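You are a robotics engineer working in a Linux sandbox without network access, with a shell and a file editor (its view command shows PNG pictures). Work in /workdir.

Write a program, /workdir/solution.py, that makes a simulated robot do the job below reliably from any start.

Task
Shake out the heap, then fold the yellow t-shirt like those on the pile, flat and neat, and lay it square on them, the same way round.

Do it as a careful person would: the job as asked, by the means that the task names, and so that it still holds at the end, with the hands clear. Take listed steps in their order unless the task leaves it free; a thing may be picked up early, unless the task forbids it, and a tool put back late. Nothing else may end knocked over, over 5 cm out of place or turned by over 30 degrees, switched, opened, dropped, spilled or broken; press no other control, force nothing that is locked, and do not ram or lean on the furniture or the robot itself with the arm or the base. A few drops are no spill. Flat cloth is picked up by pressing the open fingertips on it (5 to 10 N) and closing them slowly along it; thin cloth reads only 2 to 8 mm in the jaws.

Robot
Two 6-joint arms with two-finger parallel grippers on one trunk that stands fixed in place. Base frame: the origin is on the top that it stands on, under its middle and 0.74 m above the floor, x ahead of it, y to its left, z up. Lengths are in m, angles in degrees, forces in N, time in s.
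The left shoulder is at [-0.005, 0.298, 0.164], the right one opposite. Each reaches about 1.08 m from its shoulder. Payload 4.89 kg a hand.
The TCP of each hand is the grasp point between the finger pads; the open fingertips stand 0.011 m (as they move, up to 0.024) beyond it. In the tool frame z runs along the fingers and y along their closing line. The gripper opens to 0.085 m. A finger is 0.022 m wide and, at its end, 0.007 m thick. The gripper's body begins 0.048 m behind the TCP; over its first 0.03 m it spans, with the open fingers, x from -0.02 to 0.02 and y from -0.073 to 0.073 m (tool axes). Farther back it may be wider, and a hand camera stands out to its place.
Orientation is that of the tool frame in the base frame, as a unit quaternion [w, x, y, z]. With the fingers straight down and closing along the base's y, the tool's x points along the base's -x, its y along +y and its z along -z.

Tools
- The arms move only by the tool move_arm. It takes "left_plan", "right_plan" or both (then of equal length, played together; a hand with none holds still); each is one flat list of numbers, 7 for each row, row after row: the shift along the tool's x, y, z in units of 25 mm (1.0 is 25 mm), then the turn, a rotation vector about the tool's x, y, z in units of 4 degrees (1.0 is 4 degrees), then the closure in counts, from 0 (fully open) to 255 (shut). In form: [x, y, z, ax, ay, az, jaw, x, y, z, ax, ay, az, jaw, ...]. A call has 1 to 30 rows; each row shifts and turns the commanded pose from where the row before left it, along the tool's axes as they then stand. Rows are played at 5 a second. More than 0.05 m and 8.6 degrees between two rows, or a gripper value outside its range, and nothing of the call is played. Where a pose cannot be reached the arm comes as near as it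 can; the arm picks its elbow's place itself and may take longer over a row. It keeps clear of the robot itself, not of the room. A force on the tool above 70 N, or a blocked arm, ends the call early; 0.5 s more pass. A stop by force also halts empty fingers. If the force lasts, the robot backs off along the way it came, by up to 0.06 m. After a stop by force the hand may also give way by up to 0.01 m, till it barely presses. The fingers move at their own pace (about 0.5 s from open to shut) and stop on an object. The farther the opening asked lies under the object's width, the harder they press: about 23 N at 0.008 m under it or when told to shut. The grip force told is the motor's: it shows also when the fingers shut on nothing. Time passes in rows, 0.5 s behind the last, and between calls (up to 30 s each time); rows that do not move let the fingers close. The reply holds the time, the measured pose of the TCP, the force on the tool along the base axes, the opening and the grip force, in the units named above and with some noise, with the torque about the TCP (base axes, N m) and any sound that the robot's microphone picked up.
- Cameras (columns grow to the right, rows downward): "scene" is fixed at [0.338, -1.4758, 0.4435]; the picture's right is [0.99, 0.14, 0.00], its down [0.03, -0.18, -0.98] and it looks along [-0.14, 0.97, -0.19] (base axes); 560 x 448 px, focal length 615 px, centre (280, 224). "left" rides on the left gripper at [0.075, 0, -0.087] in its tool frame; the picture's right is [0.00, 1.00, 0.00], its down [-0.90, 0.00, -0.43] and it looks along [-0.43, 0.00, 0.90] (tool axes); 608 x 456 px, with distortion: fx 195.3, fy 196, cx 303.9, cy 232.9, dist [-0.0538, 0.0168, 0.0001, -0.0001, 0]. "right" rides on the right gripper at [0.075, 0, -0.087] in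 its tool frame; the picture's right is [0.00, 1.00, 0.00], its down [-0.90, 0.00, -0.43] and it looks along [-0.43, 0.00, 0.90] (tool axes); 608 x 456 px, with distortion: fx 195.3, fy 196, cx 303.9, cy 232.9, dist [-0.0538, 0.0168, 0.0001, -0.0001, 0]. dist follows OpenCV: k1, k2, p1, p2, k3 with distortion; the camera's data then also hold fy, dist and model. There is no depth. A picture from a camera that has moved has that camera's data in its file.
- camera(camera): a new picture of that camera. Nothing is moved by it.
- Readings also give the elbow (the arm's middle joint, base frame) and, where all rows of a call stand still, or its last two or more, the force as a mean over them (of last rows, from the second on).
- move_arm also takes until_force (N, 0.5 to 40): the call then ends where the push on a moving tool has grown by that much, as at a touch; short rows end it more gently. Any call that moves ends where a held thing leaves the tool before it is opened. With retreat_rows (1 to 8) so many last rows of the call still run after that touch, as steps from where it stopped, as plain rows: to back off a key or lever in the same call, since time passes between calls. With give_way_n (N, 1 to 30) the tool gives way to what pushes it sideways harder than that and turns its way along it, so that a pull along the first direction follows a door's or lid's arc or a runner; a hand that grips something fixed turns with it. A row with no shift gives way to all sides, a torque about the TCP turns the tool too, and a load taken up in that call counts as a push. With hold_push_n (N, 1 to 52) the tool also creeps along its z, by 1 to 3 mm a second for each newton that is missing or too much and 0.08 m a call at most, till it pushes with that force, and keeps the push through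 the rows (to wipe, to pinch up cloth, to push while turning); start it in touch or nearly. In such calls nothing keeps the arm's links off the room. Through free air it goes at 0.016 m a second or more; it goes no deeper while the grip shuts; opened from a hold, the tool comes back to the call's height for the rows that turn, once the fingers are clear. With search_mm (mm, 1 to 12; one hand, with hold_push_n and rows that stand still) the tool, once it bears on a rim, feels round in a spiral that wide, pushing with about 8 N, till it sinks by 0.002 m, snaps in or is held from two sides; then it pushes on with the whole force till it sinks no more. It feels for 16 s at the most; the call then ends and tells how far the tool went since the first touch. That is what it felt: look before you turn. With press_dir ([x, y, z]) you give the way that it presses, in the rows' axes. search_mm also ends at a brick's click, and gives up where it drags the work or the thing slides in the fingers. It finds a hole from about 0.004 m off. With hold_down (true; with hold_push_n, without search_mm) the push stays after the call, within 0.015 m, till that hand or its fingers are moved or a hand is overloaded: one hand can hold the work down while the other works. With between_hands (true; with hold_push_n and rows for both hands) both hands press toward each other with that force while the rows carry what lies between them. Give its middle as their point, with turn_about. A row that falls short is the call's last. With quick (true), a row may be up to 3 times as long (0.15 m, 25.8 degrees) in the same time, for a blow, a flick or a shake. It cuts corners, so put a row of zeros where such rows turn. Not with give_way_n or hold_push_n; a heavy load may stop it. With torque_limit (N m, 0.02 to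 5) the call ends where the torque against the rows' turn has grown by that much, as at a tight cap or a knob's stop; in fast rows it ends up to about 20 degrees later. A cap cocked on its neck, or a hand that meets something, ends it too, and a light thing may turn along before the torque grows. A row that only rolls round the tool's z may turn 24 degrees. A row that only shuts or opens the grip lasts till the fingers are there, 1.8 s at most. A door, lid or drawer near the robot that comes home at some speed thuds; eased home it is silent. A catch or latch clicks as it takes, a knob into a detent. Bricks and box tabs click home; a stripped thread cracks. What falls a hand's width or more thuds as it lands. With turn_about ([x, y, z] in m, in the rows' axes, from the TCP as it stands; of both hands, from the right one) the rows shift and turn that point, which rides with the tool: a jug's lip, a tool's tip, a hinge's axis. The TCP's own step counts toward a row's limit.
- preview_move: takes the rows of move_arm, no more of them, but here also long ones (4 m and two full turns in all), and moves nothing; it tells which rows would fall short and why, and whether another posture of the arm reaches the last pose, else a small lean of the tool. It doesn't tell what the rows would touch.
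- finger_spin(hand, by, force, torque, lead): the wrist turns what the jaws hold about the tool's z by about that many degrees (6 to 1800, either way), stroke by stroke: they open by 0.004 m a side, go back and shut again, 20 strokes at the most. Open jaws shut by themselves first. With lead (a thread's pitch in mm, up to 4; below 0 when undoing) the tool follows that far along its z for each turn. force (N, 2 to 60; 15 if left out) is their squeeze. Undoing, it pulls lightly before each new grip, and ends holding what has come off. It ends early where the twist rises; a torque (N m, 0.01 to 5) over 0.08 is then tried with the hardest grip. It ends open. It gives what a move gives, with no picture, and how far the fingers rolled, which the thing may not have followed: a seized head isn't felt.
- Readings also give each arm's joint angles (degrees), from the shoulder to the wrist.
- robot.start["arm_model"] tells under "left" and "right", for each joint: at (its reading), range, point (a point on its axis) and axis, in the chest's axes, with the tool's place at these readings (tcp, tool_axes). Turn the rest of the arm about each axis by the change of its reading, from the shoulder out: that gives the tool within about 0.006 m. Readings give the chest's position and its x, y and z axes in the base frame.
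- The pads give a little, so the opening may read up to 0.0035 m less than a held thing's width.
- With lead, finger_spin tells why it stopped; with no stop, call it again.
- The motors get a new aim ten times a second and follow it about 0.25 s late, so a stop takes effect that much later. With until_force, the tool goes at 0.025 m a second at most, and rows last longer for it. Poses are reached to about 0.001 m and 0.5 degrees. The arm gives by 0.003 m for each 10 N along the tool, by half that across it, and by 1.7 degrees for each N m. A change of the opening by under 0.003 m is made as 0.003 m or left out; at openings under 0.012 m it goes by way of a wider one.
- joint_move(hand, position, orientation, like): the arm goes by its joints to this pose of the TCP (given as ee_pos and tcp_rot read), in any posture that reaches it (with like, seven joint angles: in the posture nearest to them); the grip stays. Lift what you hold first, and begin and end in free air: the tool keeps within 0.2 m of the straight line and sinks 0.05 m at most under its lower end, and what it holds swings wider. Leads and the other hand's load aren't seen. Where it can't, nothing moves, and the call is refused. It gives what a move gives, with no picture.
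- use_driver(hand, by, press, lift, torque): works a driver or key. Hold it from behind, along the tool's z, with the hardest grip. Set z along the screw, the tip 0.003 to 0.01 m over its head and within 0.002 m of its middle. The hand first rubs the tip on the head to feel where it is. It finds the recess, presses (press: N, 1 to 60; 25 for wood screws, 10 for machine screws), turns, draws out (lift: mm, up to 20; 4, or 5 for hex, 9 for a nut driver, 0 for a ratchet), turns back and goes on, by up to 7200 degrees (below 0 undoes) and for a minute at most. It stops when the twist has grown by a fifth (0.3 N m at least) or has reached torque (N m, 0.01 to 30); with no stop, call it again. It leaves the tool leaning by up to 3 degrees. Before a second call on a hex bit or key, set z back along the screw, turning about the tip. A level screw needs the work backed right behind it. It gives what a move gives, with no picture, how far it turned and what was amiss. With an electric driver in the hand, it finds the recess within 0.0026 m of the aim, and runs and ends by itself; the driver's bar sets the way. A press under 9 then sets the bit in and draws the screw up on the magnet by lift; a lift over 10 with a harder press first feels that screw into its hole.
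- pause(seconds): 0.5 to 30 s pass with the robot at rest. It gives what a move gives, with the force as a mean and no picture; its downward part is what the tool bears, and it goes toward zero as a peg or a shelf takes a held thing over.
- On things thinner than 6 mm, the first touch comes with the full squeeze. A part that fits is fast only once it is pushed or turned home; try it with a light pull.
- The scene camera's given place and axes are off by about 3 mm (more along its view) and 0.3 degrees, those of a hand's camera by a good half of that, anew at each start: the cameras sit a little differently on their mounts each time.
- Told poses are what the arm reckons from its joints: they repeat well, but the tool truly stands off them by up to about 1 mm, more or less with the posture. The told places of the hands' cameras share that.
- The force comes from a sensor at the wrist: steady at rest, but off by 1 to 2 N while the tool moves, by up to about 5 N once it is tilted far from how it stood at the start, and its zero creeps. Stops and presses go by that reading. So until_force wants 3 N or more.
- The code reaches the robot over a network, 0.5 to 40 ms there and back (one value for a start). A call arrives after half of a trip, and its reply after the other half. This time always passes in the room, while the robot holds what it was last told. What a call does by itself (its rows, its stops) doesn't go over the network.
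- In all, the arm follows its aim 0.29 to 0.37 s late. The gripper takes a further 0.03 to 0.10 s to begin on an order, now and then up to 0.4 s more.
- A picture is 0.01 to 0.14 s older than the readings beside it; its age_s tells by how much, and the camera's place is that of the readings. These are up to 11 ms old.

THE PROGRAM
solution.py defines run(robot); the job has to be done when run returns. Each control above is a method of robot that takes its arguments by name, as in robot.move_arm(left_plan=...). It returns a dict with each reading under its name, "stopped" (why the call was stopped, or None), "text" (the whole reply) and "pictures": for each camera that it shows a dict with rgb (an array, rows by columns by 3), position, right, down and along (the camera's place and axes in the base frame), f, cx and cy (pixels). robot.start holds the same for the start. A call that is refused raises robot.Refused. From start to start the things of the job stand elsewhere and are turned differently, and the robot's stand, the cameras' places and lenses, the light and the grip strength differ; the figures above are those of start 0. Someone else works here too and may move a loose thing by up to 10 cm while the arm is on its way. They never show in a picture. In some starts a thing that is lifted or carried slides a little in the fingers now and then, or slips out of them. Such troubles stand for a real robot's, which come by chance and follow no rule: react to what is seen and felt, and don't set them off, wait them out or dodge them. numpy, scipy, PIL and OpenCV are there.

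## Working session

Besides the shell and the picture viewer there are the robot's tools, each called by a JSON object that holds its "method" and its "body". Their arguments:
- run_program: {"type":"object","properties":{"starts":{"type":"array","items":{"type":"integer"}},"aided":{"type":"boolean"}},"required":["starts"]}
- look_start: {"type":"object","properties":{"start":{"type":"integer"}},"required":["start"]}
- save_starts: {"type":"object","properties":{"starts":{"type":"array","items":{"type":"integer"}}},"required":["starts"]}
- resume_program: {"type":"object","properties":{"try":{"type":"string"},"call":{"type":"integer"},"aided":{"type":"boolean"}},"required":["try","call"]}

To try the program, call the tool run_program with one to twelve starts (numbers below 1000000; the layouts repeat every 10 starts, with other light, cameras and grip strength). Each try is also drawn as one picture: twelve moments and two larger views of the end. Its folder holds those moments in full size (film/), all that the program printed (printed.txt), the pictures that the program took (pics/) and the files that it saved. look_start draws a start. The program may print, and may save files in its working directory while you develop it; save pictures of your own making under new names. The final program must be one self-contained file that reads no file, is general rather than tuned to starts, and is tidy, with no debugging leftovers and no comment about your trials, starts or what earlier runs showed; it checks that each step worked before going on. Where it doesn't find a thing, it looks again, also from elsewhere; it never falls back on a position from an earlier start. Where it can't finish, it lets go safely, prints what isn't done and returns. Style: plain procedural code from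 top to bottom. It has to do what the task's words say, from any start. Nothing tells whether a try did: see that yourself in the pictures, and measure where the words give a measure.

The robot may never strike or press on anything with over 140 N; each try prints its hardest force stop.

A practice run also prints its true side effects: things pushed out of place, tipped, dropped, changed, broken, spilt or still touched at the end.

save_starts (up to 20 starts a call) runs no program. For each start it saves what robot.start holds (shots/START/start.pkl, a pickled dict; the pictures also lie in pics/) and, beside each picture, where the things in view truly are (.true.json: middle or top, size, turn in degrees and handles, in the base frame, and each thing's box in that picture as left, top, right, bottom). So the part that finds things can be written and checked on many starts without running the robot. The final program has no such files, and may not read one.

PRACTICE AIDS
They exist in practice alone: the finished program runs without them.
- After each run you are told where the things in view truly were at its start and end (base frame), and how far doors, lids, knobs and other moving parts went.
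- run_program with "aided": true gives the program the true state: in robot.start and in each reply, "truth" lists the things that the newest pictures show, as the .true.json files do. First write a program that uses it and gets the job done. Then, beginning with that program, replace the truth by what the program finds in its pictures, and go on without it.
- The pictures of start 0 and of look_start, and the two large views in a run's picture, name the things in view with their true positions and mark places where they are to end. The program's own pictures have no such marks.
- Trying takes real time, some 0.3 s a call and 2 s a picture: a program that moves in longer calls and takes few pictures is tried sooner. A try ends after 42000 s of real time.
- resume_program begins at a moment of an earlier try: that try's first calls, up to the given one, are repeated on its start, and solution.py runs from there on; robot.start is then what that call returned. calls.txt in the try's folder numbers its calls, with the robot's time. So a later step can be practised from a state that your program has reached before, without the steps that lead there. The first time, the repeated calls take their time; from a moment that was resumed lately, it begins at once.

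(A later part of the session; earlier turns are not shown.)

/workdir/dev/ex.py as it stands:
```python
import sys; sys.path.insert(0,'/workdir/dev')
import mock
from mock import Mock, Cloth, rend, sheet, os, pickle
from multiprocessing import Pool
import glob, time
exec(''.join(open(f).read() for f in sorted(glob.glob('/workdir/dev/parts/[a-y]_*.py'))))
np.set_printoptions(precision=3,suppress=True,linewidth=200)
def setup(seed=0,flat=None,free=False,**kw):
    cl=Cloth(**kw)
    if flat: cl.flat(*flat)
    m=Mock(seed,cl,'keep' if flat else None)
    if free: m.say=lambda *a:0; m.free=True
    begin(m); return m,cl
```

```bash
cd /workdir/runs; for s in 42 43 44 45 46 47; do echo "=== $s"; grep -v '^ *[0-9.]* *[0-9]* #[0-9]* *    ' 012_start$s/trace.txt | cut -c1-200 | head -5 >/dev/null; grep -E '>>|fit|flat|hem |TROUBLE|CHECK|packet|strip|on pile|span|LENIENT| end' 012_start$s/trace.txt | grep -v truth | grep -v ' F \[' | cut -c1-220; done
```

```text
=== 42
   4.6    19 #4      fit [  0.227  -0.098 374.565] 109.8 mm red 0 area 0.0293
   4.6    22 #4      fit [  0.256  -0.066   9.368 182.237  -0.008] 54.3 mm red 0 area 0.0293
   4.6    22 #4      hem None
   4.6    22 #4      span 0.125
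   4.6    22 #4      span 0.223
   4.6    22 #4      span 0.125
   4.6    22 #4   >> draw_out
  31.1   783 #25     span 0.400
  33.7   850 #28  >> draw_out
  52.6  1482 #47     span 0.412
  55.0  1558 #50  >> draw_out
  72.7  2138 #69     span 0.424
  72.7  2138 #69  >> spread_between_ends [0.468, -0.024]
  97.2  3169 #100    fit [ 0.661 -0.147 -3.764] 37.6 mm red 0 area 0.1043
  97.2  3171 #100    fit [  0.707  -0.122   1.648 -79.263  -0.125] 3.6 mm red 0 area 0.1043
  97.2  3171 #100    hem [ 0.706 -0.125  1.006]
  97.2  3171 #100 >> lay_by_hem [0.706, -0.125, 1.006] 0.0
 133.2  3946 #126    fit [  0.362   0.12  102.6  ] 10.8 mm red 0 area 0.1405
 133.2  3946 #126    flat False
 133.2  3946 #126    hem [  0.357   0.113 103.419]
 133.2  3946 #126 >> lay_sideways [0.362, 0.12, 102.6] 1.0
 162.2  4566 #148    fit [ 0.383  0.106 97.116] 10.6 mm red 0 area 0.1367
 162.2  4566 #148    flat False
 162.2  4566 #148    hem [ 0.385  0.106 97.085]
 162.2  4566 #148 >> lay_by_hem [0.385, 0.106, 97.085] 0.0
 193.1  5289 #174    fit [  0.356   0.117 102.553] 10.8 mm red 0 area 0.1377
 193.1  5289 #174    flat False
 193.1  5289 #174    hem [  0.362   0.118 102.085]
 193.1  5289 #174 >> lay_sideways [0.356, 0.117, 102.553] 1.0
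 221.7  6008 #196    fit [ 0.386  0.115 97.746] 6.0 mm red 0 area 0.1450
 221.7  6008 #196    flat False
 221.7  6008 #196    hem [ 0.391  0.112 97.402]
 221.7  6008 #196 >> lay_by_hem [0.391, 0.112, 97.402] 0.0
 251.3  6616 #222    fit [  0.365   0.118 101.942] 10.3 mm red 0 area 0.1428
 251.3  6616 #222    flat False
 251.3  6616 #222    hem [  0.361   0.109 103.032]
 251.3  6616 #222 >> lay_sideways [0.365, 0.118, 101.942] 1.0
 280.3  7293 #244    fit [ 0.4    0.111 96.217] 12.4 mm red 0 area 0.1305
 280.3  7293 #244    flat False
 280.3  7293 #244    hem [ 0.409  0.117 94.802]
 280.3  7293 #244    span 0.263
 280.3  7293 #244    span 0.500
 280.3  7293 #244    span 0.263
 280.3  7293 #244 >> draw_out
 303.6  7908 #263    span 0.365
 306.2  7989 #266 >> draw_out
 323.3  8381 #285    span 0.412
 325.9  8445 #288 >> draw_out
 347.6  8966 #307    span 0.442
 347.6  8966 #307 >> spread_between_ends [0.51, -0.038]
 373.2 10084 #338    fit [  0.324  -0.242 215.606] 48.2 mm red 0 area 0.0901
 373.2 10086 #338    fit [  0.4     0.012 133.068  55.478   0.214] 5.5 mm red 0 area 0.0901
 373.2 10086 #338    hem None
 373.2 10086 #338 >> lay_sideways [0.4, 0.012, 133.068, 55.478, 0.214] -1.0
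 405.4 10855 #368    fit [  0.218  -0.183 193.846] 36.5 mm red 415 area 0.1023
 405.4 10857 #368    fit [  0.386   0.03  104.747  90.863   0.32 ] 8.7 mm red 415 area 0.1023
 405.4 10857 #368    hem None
 405.4 10857 #368    span 0.231
 405.4 10857 #368    span 0.441
 405.4 10857 #368    span 0.231
 405.4 10868 #370 end
=== 43
   5.5    25 #4      fit [  0.229  -0.36  343.141] 108.1 mm red 0 area 0.0290
   5.5    41 #4      fit [  0.254  -0.062   9.744 182.412  -0.009] 54.0 mm red 0 area 0.0290
   5.5    42 #4      hem None
   5.5    42 #4      span 0.125
   5.5    42 #4      span 0.223
   5.5    42 #4      span 0.125
   5.5    42 #4   >> draw_out
  36.6   852 #25     span 0.418
  39.3   931 #28  >> draw_out
  61.0  1571 #47     span 0.447
  61.0  1571 #47  >> spread_between_ends [0.43, 0.048]
  85.9  2609 #78     fit [  0.308  -0.208 214.443] 51.1 mm red 307 area 0.0869
  85.9  2612 #78     fit [  0.4     0.059 128.089  47.689   0.193] 3.6 mm red 307 area 0.0869
  85.9  2612 #78     hem None
  85.9  2612 #78  >> lay_sideways [0.4, 0.059, 128.089, 47.689, 0.193] -1.0
 117.5  3433 #108    fit [  0.359   0.087 104.73 ] 14.9 mm red 0 area 0.1232
 117.5  3433 #108    flat False
 117.5  3433 #108    hem None
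 117.5  3433 #108 >> lay_sideways [0.359, 0.087, 104.73] 1.0
 146.4  4153 #130    fit [  0.347   0.079 108.756] 9.8 mm red 0 area 0.1341
 146.4  4153 #130    flat False
 146.4  4153 #130    hem None
 146.4  4153 #130 >> lay_sideways [0.347, 0.079, 108.756] 1.0
 173.5  4825 #152    fit [  0.359   0.083 106.51 ] 5.6 mm red 0 area 0.1388
 173.5  4825 #152    flat False
 173.5  4825 #152    hem None
 173.5  4825 #152 >> lay_sideways [0.359, 0.083, 106.51] 1.0
 201.7  5525 #174    fit [  0.354   0.082 107.282] 6.1 mm red 0 area 0.1377
 201.7  5525 #174    flat False
 201.7  5525 #174    hem None
 201.7  5525 #174 >> lay_sideways [0.354, 0.082, 107.282] 1.0
 232.1  6266 #204    fit [  0.355   0.08  107.43 ] 7.3 mm red 0 area 0.1369
 232.1  6266 #204    flat False
 232.1  6266 #204    hem None
 232.1  6266 #204 >> lay_sideways [0.355, 0.08, 107.43] 1.0
 260.1  6892 #226    fit [  0.356   0.082 107.462] 5.9 mm red 0 area 0.1380
 260.1  6892 #226    flat False
 260.1  6892 #226    hem None
 260.1  6892 #226    span 0.267
 260.1  6892 #226    span 0.495
 260.1  6892 #226    span 0.267
 260.1  6892 #226 >> draw_out
 280.2  7416 #245    span 0.452
 280.2  7416 #245 >> spread_between_ends [0.498, -0.05]
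 310.6  8454 #276    fit [  0.332  -0.199 222.536] 53.6 mm red 0 area 0.0816
 310.6  8456 #276    fit [  0.388   0.068 138.259  50.087   0.197] 8.5 mm red 0 area 0.0816
 310.6  8456 #276    hem None
 310.6  8456 #276 >> lay_sideways [0.388, 0.068, 138.259, 50.087, 0.197] -1.0
 343.9  9465 #306    fit [  0.377   0.066 107.441] 19.3 mm red 343 area 0.1223
 343.9  9465 #306    hem [ 0.425  0.107 97.218]
 343.9  9465 #306 >> lay_by_hem [0.425, 0.107, 97.218] 1.0
 377.8 10421 #332    fit [  0.358   0.111 102.42 ] 8.8 mm red 0 area 0.1405
 377.8 10421 #332    flat False
 377.8 10421 #332    hem [  0.355   0.107 103.166]
 377.8 10421 #332 >> lay_sideways [0.358, 0.111, 102.42] 1.0
 413.8 11187 #362    fit [ 0.656 -0.108  3.519] 32.4 mm red 0 area 0.1111
 413.8 11187 #362    hem [ 0.427  0.142 92.88 ]
 413.8 11190 #364 end
=== 44
   5.6    27 #4      fit [  0.217  -0.231 348.409] 102.8 mm red 0 area 0.0283
   5.6    43 #4      fit [ -0.149   0.026 149.233 -60.562  -0.182] 60.4 mm red 0 area 0.0283
   5.6    44 #4      hem None
   5.6    44 #4      span 0.123
   5.6    44 #4      span 0.237
   5.6    44 #4      span 0.123
   5.6    44 #4   >> draw_out
  37.5  1091 #25     span 0.325
  40.1  1190 #28  >> draw_out
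  57.4  1678 #47     span 0.474
  57.4  1678 #47  >> spread_between_ends [0.486, 0.074]
  84.9  2861 #78     fit [  0.305  -0.186 210.194] 52.1 mm red 0 area 0.0850
  84.9  2863 #78     fit [  0.351  -0.184 202.681 126.045   0.198] 7.0 mm red 0 area 0.0850
  84.9  2863 #78     hem None
  84.9  2863 #78  >> lay_sideways [0.351, -0.184, 202.681, 126.045, 0.198] 1.0
 120.2  3858 #108    fit [ 0.631 -0.002 31.903] 47.6 mm red 0 area 0.0858
 120.2  3860 #108    fit [  0.377  -0.232 254.838  50.706   0.203] 12.6 mm red 0 area 0.0858
 120.2  3860 #108    hem None
 120.2  3860 #108    span 0.273
 120.2  3860 #108    span 0.501
 120.2  3860 #108    span 0.273
 120.2  3860 #108 >> draw_out
 144.8  4475 #127    span 0.421
 147.3  4520 #130 >> draw_out
 170.0  5160 #149    span 0.423
 172.6  5238 #152 >> draw_out
 190.2  5791 #171    span 0.453
 190.2  5791 #171 >> spread_between_ends [0.474, -0.054]
 207.2  6445 #188 lay_down TROUBLE the shirt slipped out of the right hand
 207.2  6445 #188 spread_between_ends TROUBLE the shirt slipped out of the right hand
 223.1  6752 #203    fit [  0.589  -0.01  307.179] 79.0 mm red 0 area 0.0560
 223.1  6753 #203    fit [  0.361  -0.068 272.528  -2.497  -0.015] 23.6 mm red 0 area 0.0560
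 223.1  6754 #203    hem None
 223.1  6754 #203    span 0.273
 223.1  6754 #203    span 0.482
 223.1  6754 #203    span 0.273
 223.1  6754 #203 >> draw_out
 249.4  7587 #224    span 0.357
 252.1  7667 #227 >> draw_out
 273.6  8275 #246    span 0.435
 273.6  8275 #246 >> spread_between_ends [0.388, -0.034]
 297.6  9142 #277    fit [  0.657  -0.125 346.845] 31.5 mm red 0 area 0.1091
 297.6  9144 #277    fit [  0.68   -0.132 -13.429 -90.346  -0.108] 3.6 mm red 0 area 0.1091
 297.6  9144 #277    hem [  0.677  -0.134 346.122]
 297.6  9144 #277 >> lay_by_hem [0.677, -0.134, 346.122] 0.0
 334.8 10207 #303    fit [  0.368   0.127 101.668] 8.7 mm red 902 area 0.1447
 334.8 10208 #303    hem [  0.376   0.122 101.075]
 334.8 10208 #303 >> lay_by_hem [0.376, 0.122, 101.075] 1.0
 368.9 10968 #329    fit [  0.354   0.111 102.342] 9.4 mm red 0 area 0.1405
 368.9 10968 #329    flat False
 368.9 10968 #329    hem [  0.35    0.104 103.401]
 368.9 10972 #331 end
=== 45
   4.8    21 #4      fit [ 0.005 -0.113 97.32 ] 108.4 mm red 0 area 0.0294
   4.8    23 #4      fit [  0.249  -0.077   8.337 180.76   -0.003] 52.8 mm red 0 area 0.0294
   4.8    24 #4      hem None
   4.8    24 #4      span 0.125
   4.8    24 #4      span 0.223
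   4.8    24 #4      span 0.125
   4.8    24 #4   >> draw_out
  33.1   715 #25     span 0.414
  35.8   791 #28  >> draw_out
  56.5  1482 #47     span 0.389
  59.0  1568 #50  >> draw_out
  75.8  2227 #69     span 0.380
  75.8  2227 #69  >> spread_between_ends [0.396, 0.022]
 104.0  3438 #100    fit [  0.438  -0.312 265.777] 41.2 mm red 102 area 0.0961
 104.0  3440 #100    fit [  0.722  -0.13  354.551 -83.159  -0.14 ] 6.5 mm red 102 area 0.0961
 104.0  3440 #100    hem [  0.721  -0.145 352.531]
 104.0  3440 #100 >> lay_by_hem [0.721, -0.145, 352.531] 0.0
 143.4  4311 #134    fit [  0.333   0.111 104.727] 10.6 mm red 0 area 0.1394
 143.4  4311 #134    flat False
 143.4  4311 #134    hem [  0.339   0.109 104.534]
 143.4  4311 #134 >> lay_sideways [0.333, 0.111, 104.727] 1.0
 172.2  5041 #164    fit [  0.35    0.098 103.7  ] 3.6 mm red 0 area 0.1462
 172.2  5041 #164    flat True
 172.2  5041 #164 >> fold_over [[0.159, -0.065], [0.322, -0.324]] [[0.399, -0.007], [0.373, -0.311]] 40.0
 193.1  5570 #182 >> fold_over [[0.582, 0.039], [0.552, -0.277]] [[0.346, -0.019], [0.52, -0.285]] 40.0
 212.9  6060 #200    strip {'heading': 109.172, 'back': [0.459, -0.318], 'length': 0.434, 'width': 0.195, 'centre': [0.387, -0.113], 'ragged': 0.008, 'fill': 0.963}
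 212.9  6060 #200 >> fold_over [[0.255, 0.032], [0.401, 0.083]] [[0.382, -0.332], [0.528, -0.281]] 32.0
 237.7  6622 #218    packet {'heading': -71.811, 'back': [0.387, -0.121], 'length': 0.213, 'width': 0.201, 'centre': [0.42, -0.222], 'ragged': 0.005, 'fill': 0.941} True
 240.3  6631 #220 >> draw_onto_pile
 273.6  7666 #245    on pile ({'heading': 8.414, 'back': [-0.01, 0.153], 'length': 0.213, 'width': 0.201, 'centre': [0.096, 0.169], 'ragged': 0.005, 'fill': 0.941}, 'overhang 0.030')
 273.6  7666 #245 >> draw_onto_pile
 315.9  9769 #278    on pile ({'heading': -61.93, 'back': [-0.023, 0.22], 'length': 0.213, 'width': 0.201, 'centre': [0.027, 0.126], 'ragged': 0.005, 'fill': 0.941}, 'overhang 0.271')
 315.9  9774 #280 end
=== 46
   5.6    22 #4      fit [  0.098  -0.356 305.299] 105.5 mm red 0 area 0.0282
   5.6    27 #4      fit [  0.194   0.015  33.522 192.893  -0.045] 59.9 mm red 0 area 0.0282
   5.6    27 #4      hem None
   5.6    27 #4      span 0.123
   5.6    27 #4      span 0.236
   5.6    27 #4      span 0.123
   5.6    27 #4   >> draw_out
  34.0   882 #25     span 0.306
  36.7   965 #28  >> draw_out
  55.1  1491 #47     span 0.466
  55.1  1491 #47  >> spread_between_ends [0.498, 0.066]
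  81.3  2619 #78     fit [  0.45   -0.306 269.087] 45.8 mm red 0 area 0.0938
  81.3  2621 #78     fit [  0.382   0.044 132.116  49.313   0.212] 3.5 mm red 0 area 0.0938
  81.3  2621 #78     hem None
  81.3  2621 #78  >> lay_sideways [0.382, 0.044, 132.116, 49.313, 0.212] -1.0
 112.6  3378 #108    fit [  0.37    0.093 102.68 ] 13.7 mm red 876 area 0.1269
 112.6  3378 #108    hem [ 0.388  0.106 99.689]
 112.6  3378 #108 >> lay_by_hem [0.388, 0.106, 99.689] 1.0
 146.4  4144 #134    fit [  0.38    0.129 100.785] 10.8 mm red 0 area 0.1359
 146.4  4144 #134    flat False
 146.4  4144 #134    hem [  0.361   0.124 103.164]
 146.4  4144 #134 >> lay_sideways [0.38, 0.129, 100.785] -1.0
 173.9  4753 #156    fit [  0.362   0.088 104.558] 14.7 mm red 849 area 0.1265
 173.9  4753 #156    hem [  0.362   0.099 103.824]
 173.9  4753 #156 >> lay_by_hem [0.362, 0.099, 103.824] 1.0
 208.2  5565 #182    fit [  0.356   0.122 104.276] 13.3 mm red 0 area 0.1309
 208.2  5565 #182    flat False
 208.2  5565 #182    hem [  0.346   0.12  104.967]
 208.2  5565 #182 >> lay_sideways [0.356, 0.122, 104.276] 1.0
 237.8  6499 #204    fit [ 0.388  0.104 99.958] 6.6 mm red 0 area 0.1375
 237.8  6499 #204    flat True
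 237.8  6499 #204 >> fold_over [[0.197, -0.043], [0.334, -0.319]] [[0.421, -0.003], [0.387, -0.31]] 40.0
 260.5  7030 #222 >> fold_over [[0.581, 0.041], [0.569, -0.276]] [[0.369, -0.015], [0.534, -0.285]] 40.0
 282.3  7570 #240    strip {'heading': 105.141, 'back': [0.475, -0.311], 'length': 0.425, 'width': 0.177, 'centre': [0.42, -0.106], 'ragged': 0.014, 'fill': 0.982}
 282.3  7570 #240 >> fold_over [[0.308, 0.047], [0.44, 0.083]] [[0.407, -0.319], [0.539, -0.283]] 32.0
 309.8  8118 #258    packet {'heading': -82.687, 'back': [0.437, -0.121], 'length': 0.208, 'width': 0.184, 'centre': [0.451, -0.224], 'ragged': 0.002, 'fill': 0.965} True
 312.2  8128 #260 >> draw_onto_pile
 347.1  9217 #285    on pile ({'heading': -3.632, 'back': [0.018, 0.212], 'length': 0.208, 'width': 0.184, 'centre': [0.122, 0.206], 'ragged': 0.002, 'fill': 0.965}, 'overhang 0.010')
 347.1  9223 #287 end
=== 47
   4.5    22 #4      fit [  0.095  -0.356 305.238] 103.6 mm red 0 area 0.0285
   4.5    36 #4      fit [  0.212  -0.006  25.976 191.056  -0.038] 58.1 mm red 0 area 0.0285
   4.5    37 #4      hem None
   4.5    37 #4      span 0.125
   4.5    37 #4      span 0.239
   4.5    37 #4      span 0.125
   4.5    37 #4   >> draw_out
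  30.5   794 #25     span 0.422
  33.0   862 #28  >> draw_out
  49.3  1348 #47     span 0.439
  49.3  1348 #47  >> spread_between_ends [0.458, 0.04]
  72.6  2274 #78     fit [  0.674  -0.134 347.097] 34.7 mm red 0 area 0.1037
  72.6  2275 #78     fit [  0.722  -0.151 345.951 -91.471  -0.131] 4.0 mm red 0 area 0.1037
  72.6  2275 #78     hem [  0.72   -0.154 345.623]
  72.6  2275 #78  >> lay_by_hem [0.72, -0.154, 345.623] 0.0
 113.3  3442 #104    fit [  0.368   0.114 100.961] 8.5 mm red 0 area 0.1390
 113.3  3442 #104    flat False
 113.3  3442 #104    hem [  0.367   0.113 101.429]
 113.3  3442 #104 >> lay_sideways [0.368, 0.114, 100.961] 1.0
 146.2  4338 #126    fit [  0.366   0.114 101.088] 2.6 mm red 0 area 0.1443
 146.2  4338 #126    flat True
 146.2  4338 #126 >> fold_over [[0.171, -0.042], [0.315, -0.309]] [[0.408, 0.004], [0.375, -0.297]] 40.0
 171.5  5055 #144 >> fold_over [[0.602, 0.028], [0.562, -0.272]] [[0.372, -0.015], [0.518, -0.28]] 40.0
 195.6  5651 #162 CHECK FAILED the second side did not fold over cleanly
 197.1  5658 #164    fit [  0.235   0.037 136.005] 59.4 mm red 0 area 0.0852
 197.1  5660 #164    fit [  0.58   -0.278 296.883 187.695  -0.011] 10.8 mm red 0 area 0.0852
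 197.1  5660 #164    hem None
 197.1  5660 #164 >> lay_sideways [0.58, -0.278, 296.883, 187.695, -0.011] 1.0
 197.1  5663 #164 take TROUBLE the hands cannot get there
 197.1  5663 #164 lay_sideways TROUBLE the hands cannot get there
 197.1  5663 #164    span 0.233
 197.1  5663 #164    span 0.464
 197.1  5663 #164    span 0.233
 197.1  5663 #164 >> draw_out
 224.6  6372 #183    span 0.408
 227.0  6433 #186 >> draw_out
 248.8  7103 #205    span 0.484
 248.8  7103 #205 >> spread_between_ends [0.454, -0.086]
 277.5  7934 #236    fit [  0.318  -0.198 217.252] 50.4 mm red 0 area 0.0891
 277.5  7936 #236    fit [  0.393   0.065 133.386  49.943   0.2  ] 4.4 mm red 0 area 0.0891
 277.5  7936 #236    hem None
 277.5  7936 #236 >> lay_sideways [0.393, 0.065, 133.386, 49.943, 0.2] -1.0
 305.4  8488 #266    fit [  0.363   0.095 102.164] 15.1 mm red 647 area 0.1254
 305.4  8488 #266    hem None
 305.4  8488 #266 >> lay_sideways [0.363, 0.095, 102.164] -1.0
 340.1  9454 #296    fit [  0.351   0.092 104.199] 9.5 mm red 0 area 0.1352
 340.1  9454 #296    flat False
 340.1  9454 #296    hem [  0.367   0.1   100.207]
 340.1  9454 #296 >> lay_by_hem [0.367, 0.1, 100.207] 0.0
 370.6 10315 #322    fit [  0.378   0.115 100.033] 12.4 mm red 0 area 0.1337
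 370.6 10315 #322    flat False
 370.6 10315 #322    hem [  0.375   0.114 100.431]
 370.6 10315 #322 >> lay_sideways [0.378, 0.115, 100.033] 1.0
 402.4 11022 #344    fit [  0.36    0.096 104.25 ] 6.9 mm red 0 area 0.1363
 402.4 11022 #344    flat False
 402.4 11022 #344    hem [  0.376   0.105 100.356]
 402.4 11025 #346 end
```

```bash
cd /workdir/dev; cat lv.py v4.py v2.py sub.py
```

```text
"""viewer of the practice logs"""
import vis,glob,pickle,cv2,numpy as np,sys,re
def load(f):
    d=pickle.load(open(f,'rb')); p=d['pic']; p['rgb']=cv2.imdecode(p['png'],1)[:,:,::-1].copy()
    for k in('position','right','down','along'): p[k]=np.array(p[k])
    d['n']=int(re.search(r'log_(\d+)',f).group(1)); d['f']=f
    d['shirt']=next((t for t in d['truth'] or [] if t['name']=='yellow t-shirt'),None); return d
def logs(run,pat='*'): return sorted(glob.glob('/workdir/runs/%s/log_*_%s.pkl'%(run,pat)))
def top(d,box=(0.08,0.7,-0.42,0.22),res=0.002,z=0.005,label='',marks=True):
    x0,x1,y0,y1=box; im=vis.topview(d['pic'],x0,x1,y0,y1,z=z,res=res,grid=False)[:round((x1-x0)/res),:round((y1-y0)/res)].copy()
    t=d['shirt']
    if t and marks:
        for p,n in zip(t['own_corners']+[t['neck']],['H0','H1','S0','S1','N']):
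            c=(int((p[1]-y0)/res),int((p[0]-x0)/res)); cv2.circle(im,c,2,(255,0,255),-1); cv2.putText(im,n,(c[0]+3,c[1]),0,0.35,(255,0,255))
    cv2.putText(im,label,(3,12),0,0.45,(0,0,255)); return im
def sheet(f,ims,n):
    h=max(i.shape[0] for i in ims); w=max(i.shape[1] for i in ims); ims=[np.pad(i,((0,h-i.shape[0]),(0,w-i.shape[1]),(0,0))) for i in ims]
    ims+=[np.zeros_like(ims[0])]*(-len(ims)%n); vis.save(f,np.concatenate([np.concatenate(ims[i:i+n],1) for i in range(0,len(ims),n)],0))
if __name__=='__main__':
    ims=[]
    for run in sys.argv[1:]:
        for f in logs(run,'look_*')[2:]:
            d=load(f)
            if d['pic']['position'][0]>0.3: ims.append(top(d,(0.08,0.7,-0.42,0.2) if d['pic']['position'][1]<0.08 else (0.08,0.7,-0.14,0.48),label='%s #%d'%(run[-2:],d['n'])))
    sheet('/tmp/a.png',ims,6)
from lv import *
import ex
ims=[]; keep=[]
for run in sys.argv[1:]:
    for f in logs(run,'look_*')[2:]:
        d=load(f)
        if d['pic']['position'][0]>0.3 and d['pic']['position'][1]<0.06 and d['pile']:
            ex.state['pile']=d['pile']; sh=ex.shirt_in(d['pic'])
            if sh and sh['area']>0.0 and not any(w.startswith('fold') for w in d['where']):
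                ims.append(top(d,(0.08,0.7,-0.42,0.2),res=0.003,label='%s #%d'%(run[-2:],d['n']))); keep.append(f)
sheet('/tmp/a.png',ims,8); pickle.dump(keep,open('/tmp/keep.pkl','wb')); print(len(ims))
from lv import *
def crop(d,r=55):
    u=vis.project(d['pic'],d['shirt']['centre']); return cv2.resize(cv2.getRectSubPix(d['pic']['rgb'],(2*r,2*r),tuple(map(float,u))),(260,260),interpolation=cv2.INTER_CUBIC)
ims=[]
for k in (25,31,32,33,34,35):
    run='007_start%d'%k
    fs=[f for f in logs(run,'*') if 'draw_onto' in f or 'let_go' in f or 'end' in f]
    L=[load(f) for f in logs(run,'look_*')]
    pk=[d for d in L if d['pic']['position'][0]>0.3][-1]
    c=pk['shirt']['centre']
    ims.append(top(pk,(c[0]-0.15,c[0]+0.15,c[1]-0.15,c[1]+0.15),0.3/260,0.02,'%d top %.3f'%(k,pk['shirt']['top_z']),False))
    ims.append(crop(load([f for f in fs if 'draw_onto' in f and 'scene' in f][0])))
    d=load([f for f in fs if 'draw_onto' in f and 'right' in f][0]); ims.append(cv2.resize(d['pic']['rgb'][30:430,104:504],(260,260)))
    ims.append(crop(load([f for f in fs if 'scene' in f][-1])))
    d=load([f for f in fs if 'right' in f][-1]); c=d['pile']['centre']; ims.append(top(d,(c[0]-0.15,c[0]+0.15,c[1]-0.15,c[1]+0.15),0.3/260,0.062,'top %.3f'%d['shirt']['top_z'],False))
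sheet('/tmp/c.png',ims,5)
def sub(f,a,b):
    p='/workdir/dev/parts/'+f; s=open(p).read(); assert s.count(a)==1,(s.count(a),a); open(p,'w').write(s.replace(a,b))
def between(f,a,b,new):
    p='/workdir/dev/parts/'+f; s=open(p).read(); i=s.index(a); j=s.index(b,i) if b else len(s); open(p,'w').write(s[:i]+new+s[j:])
```

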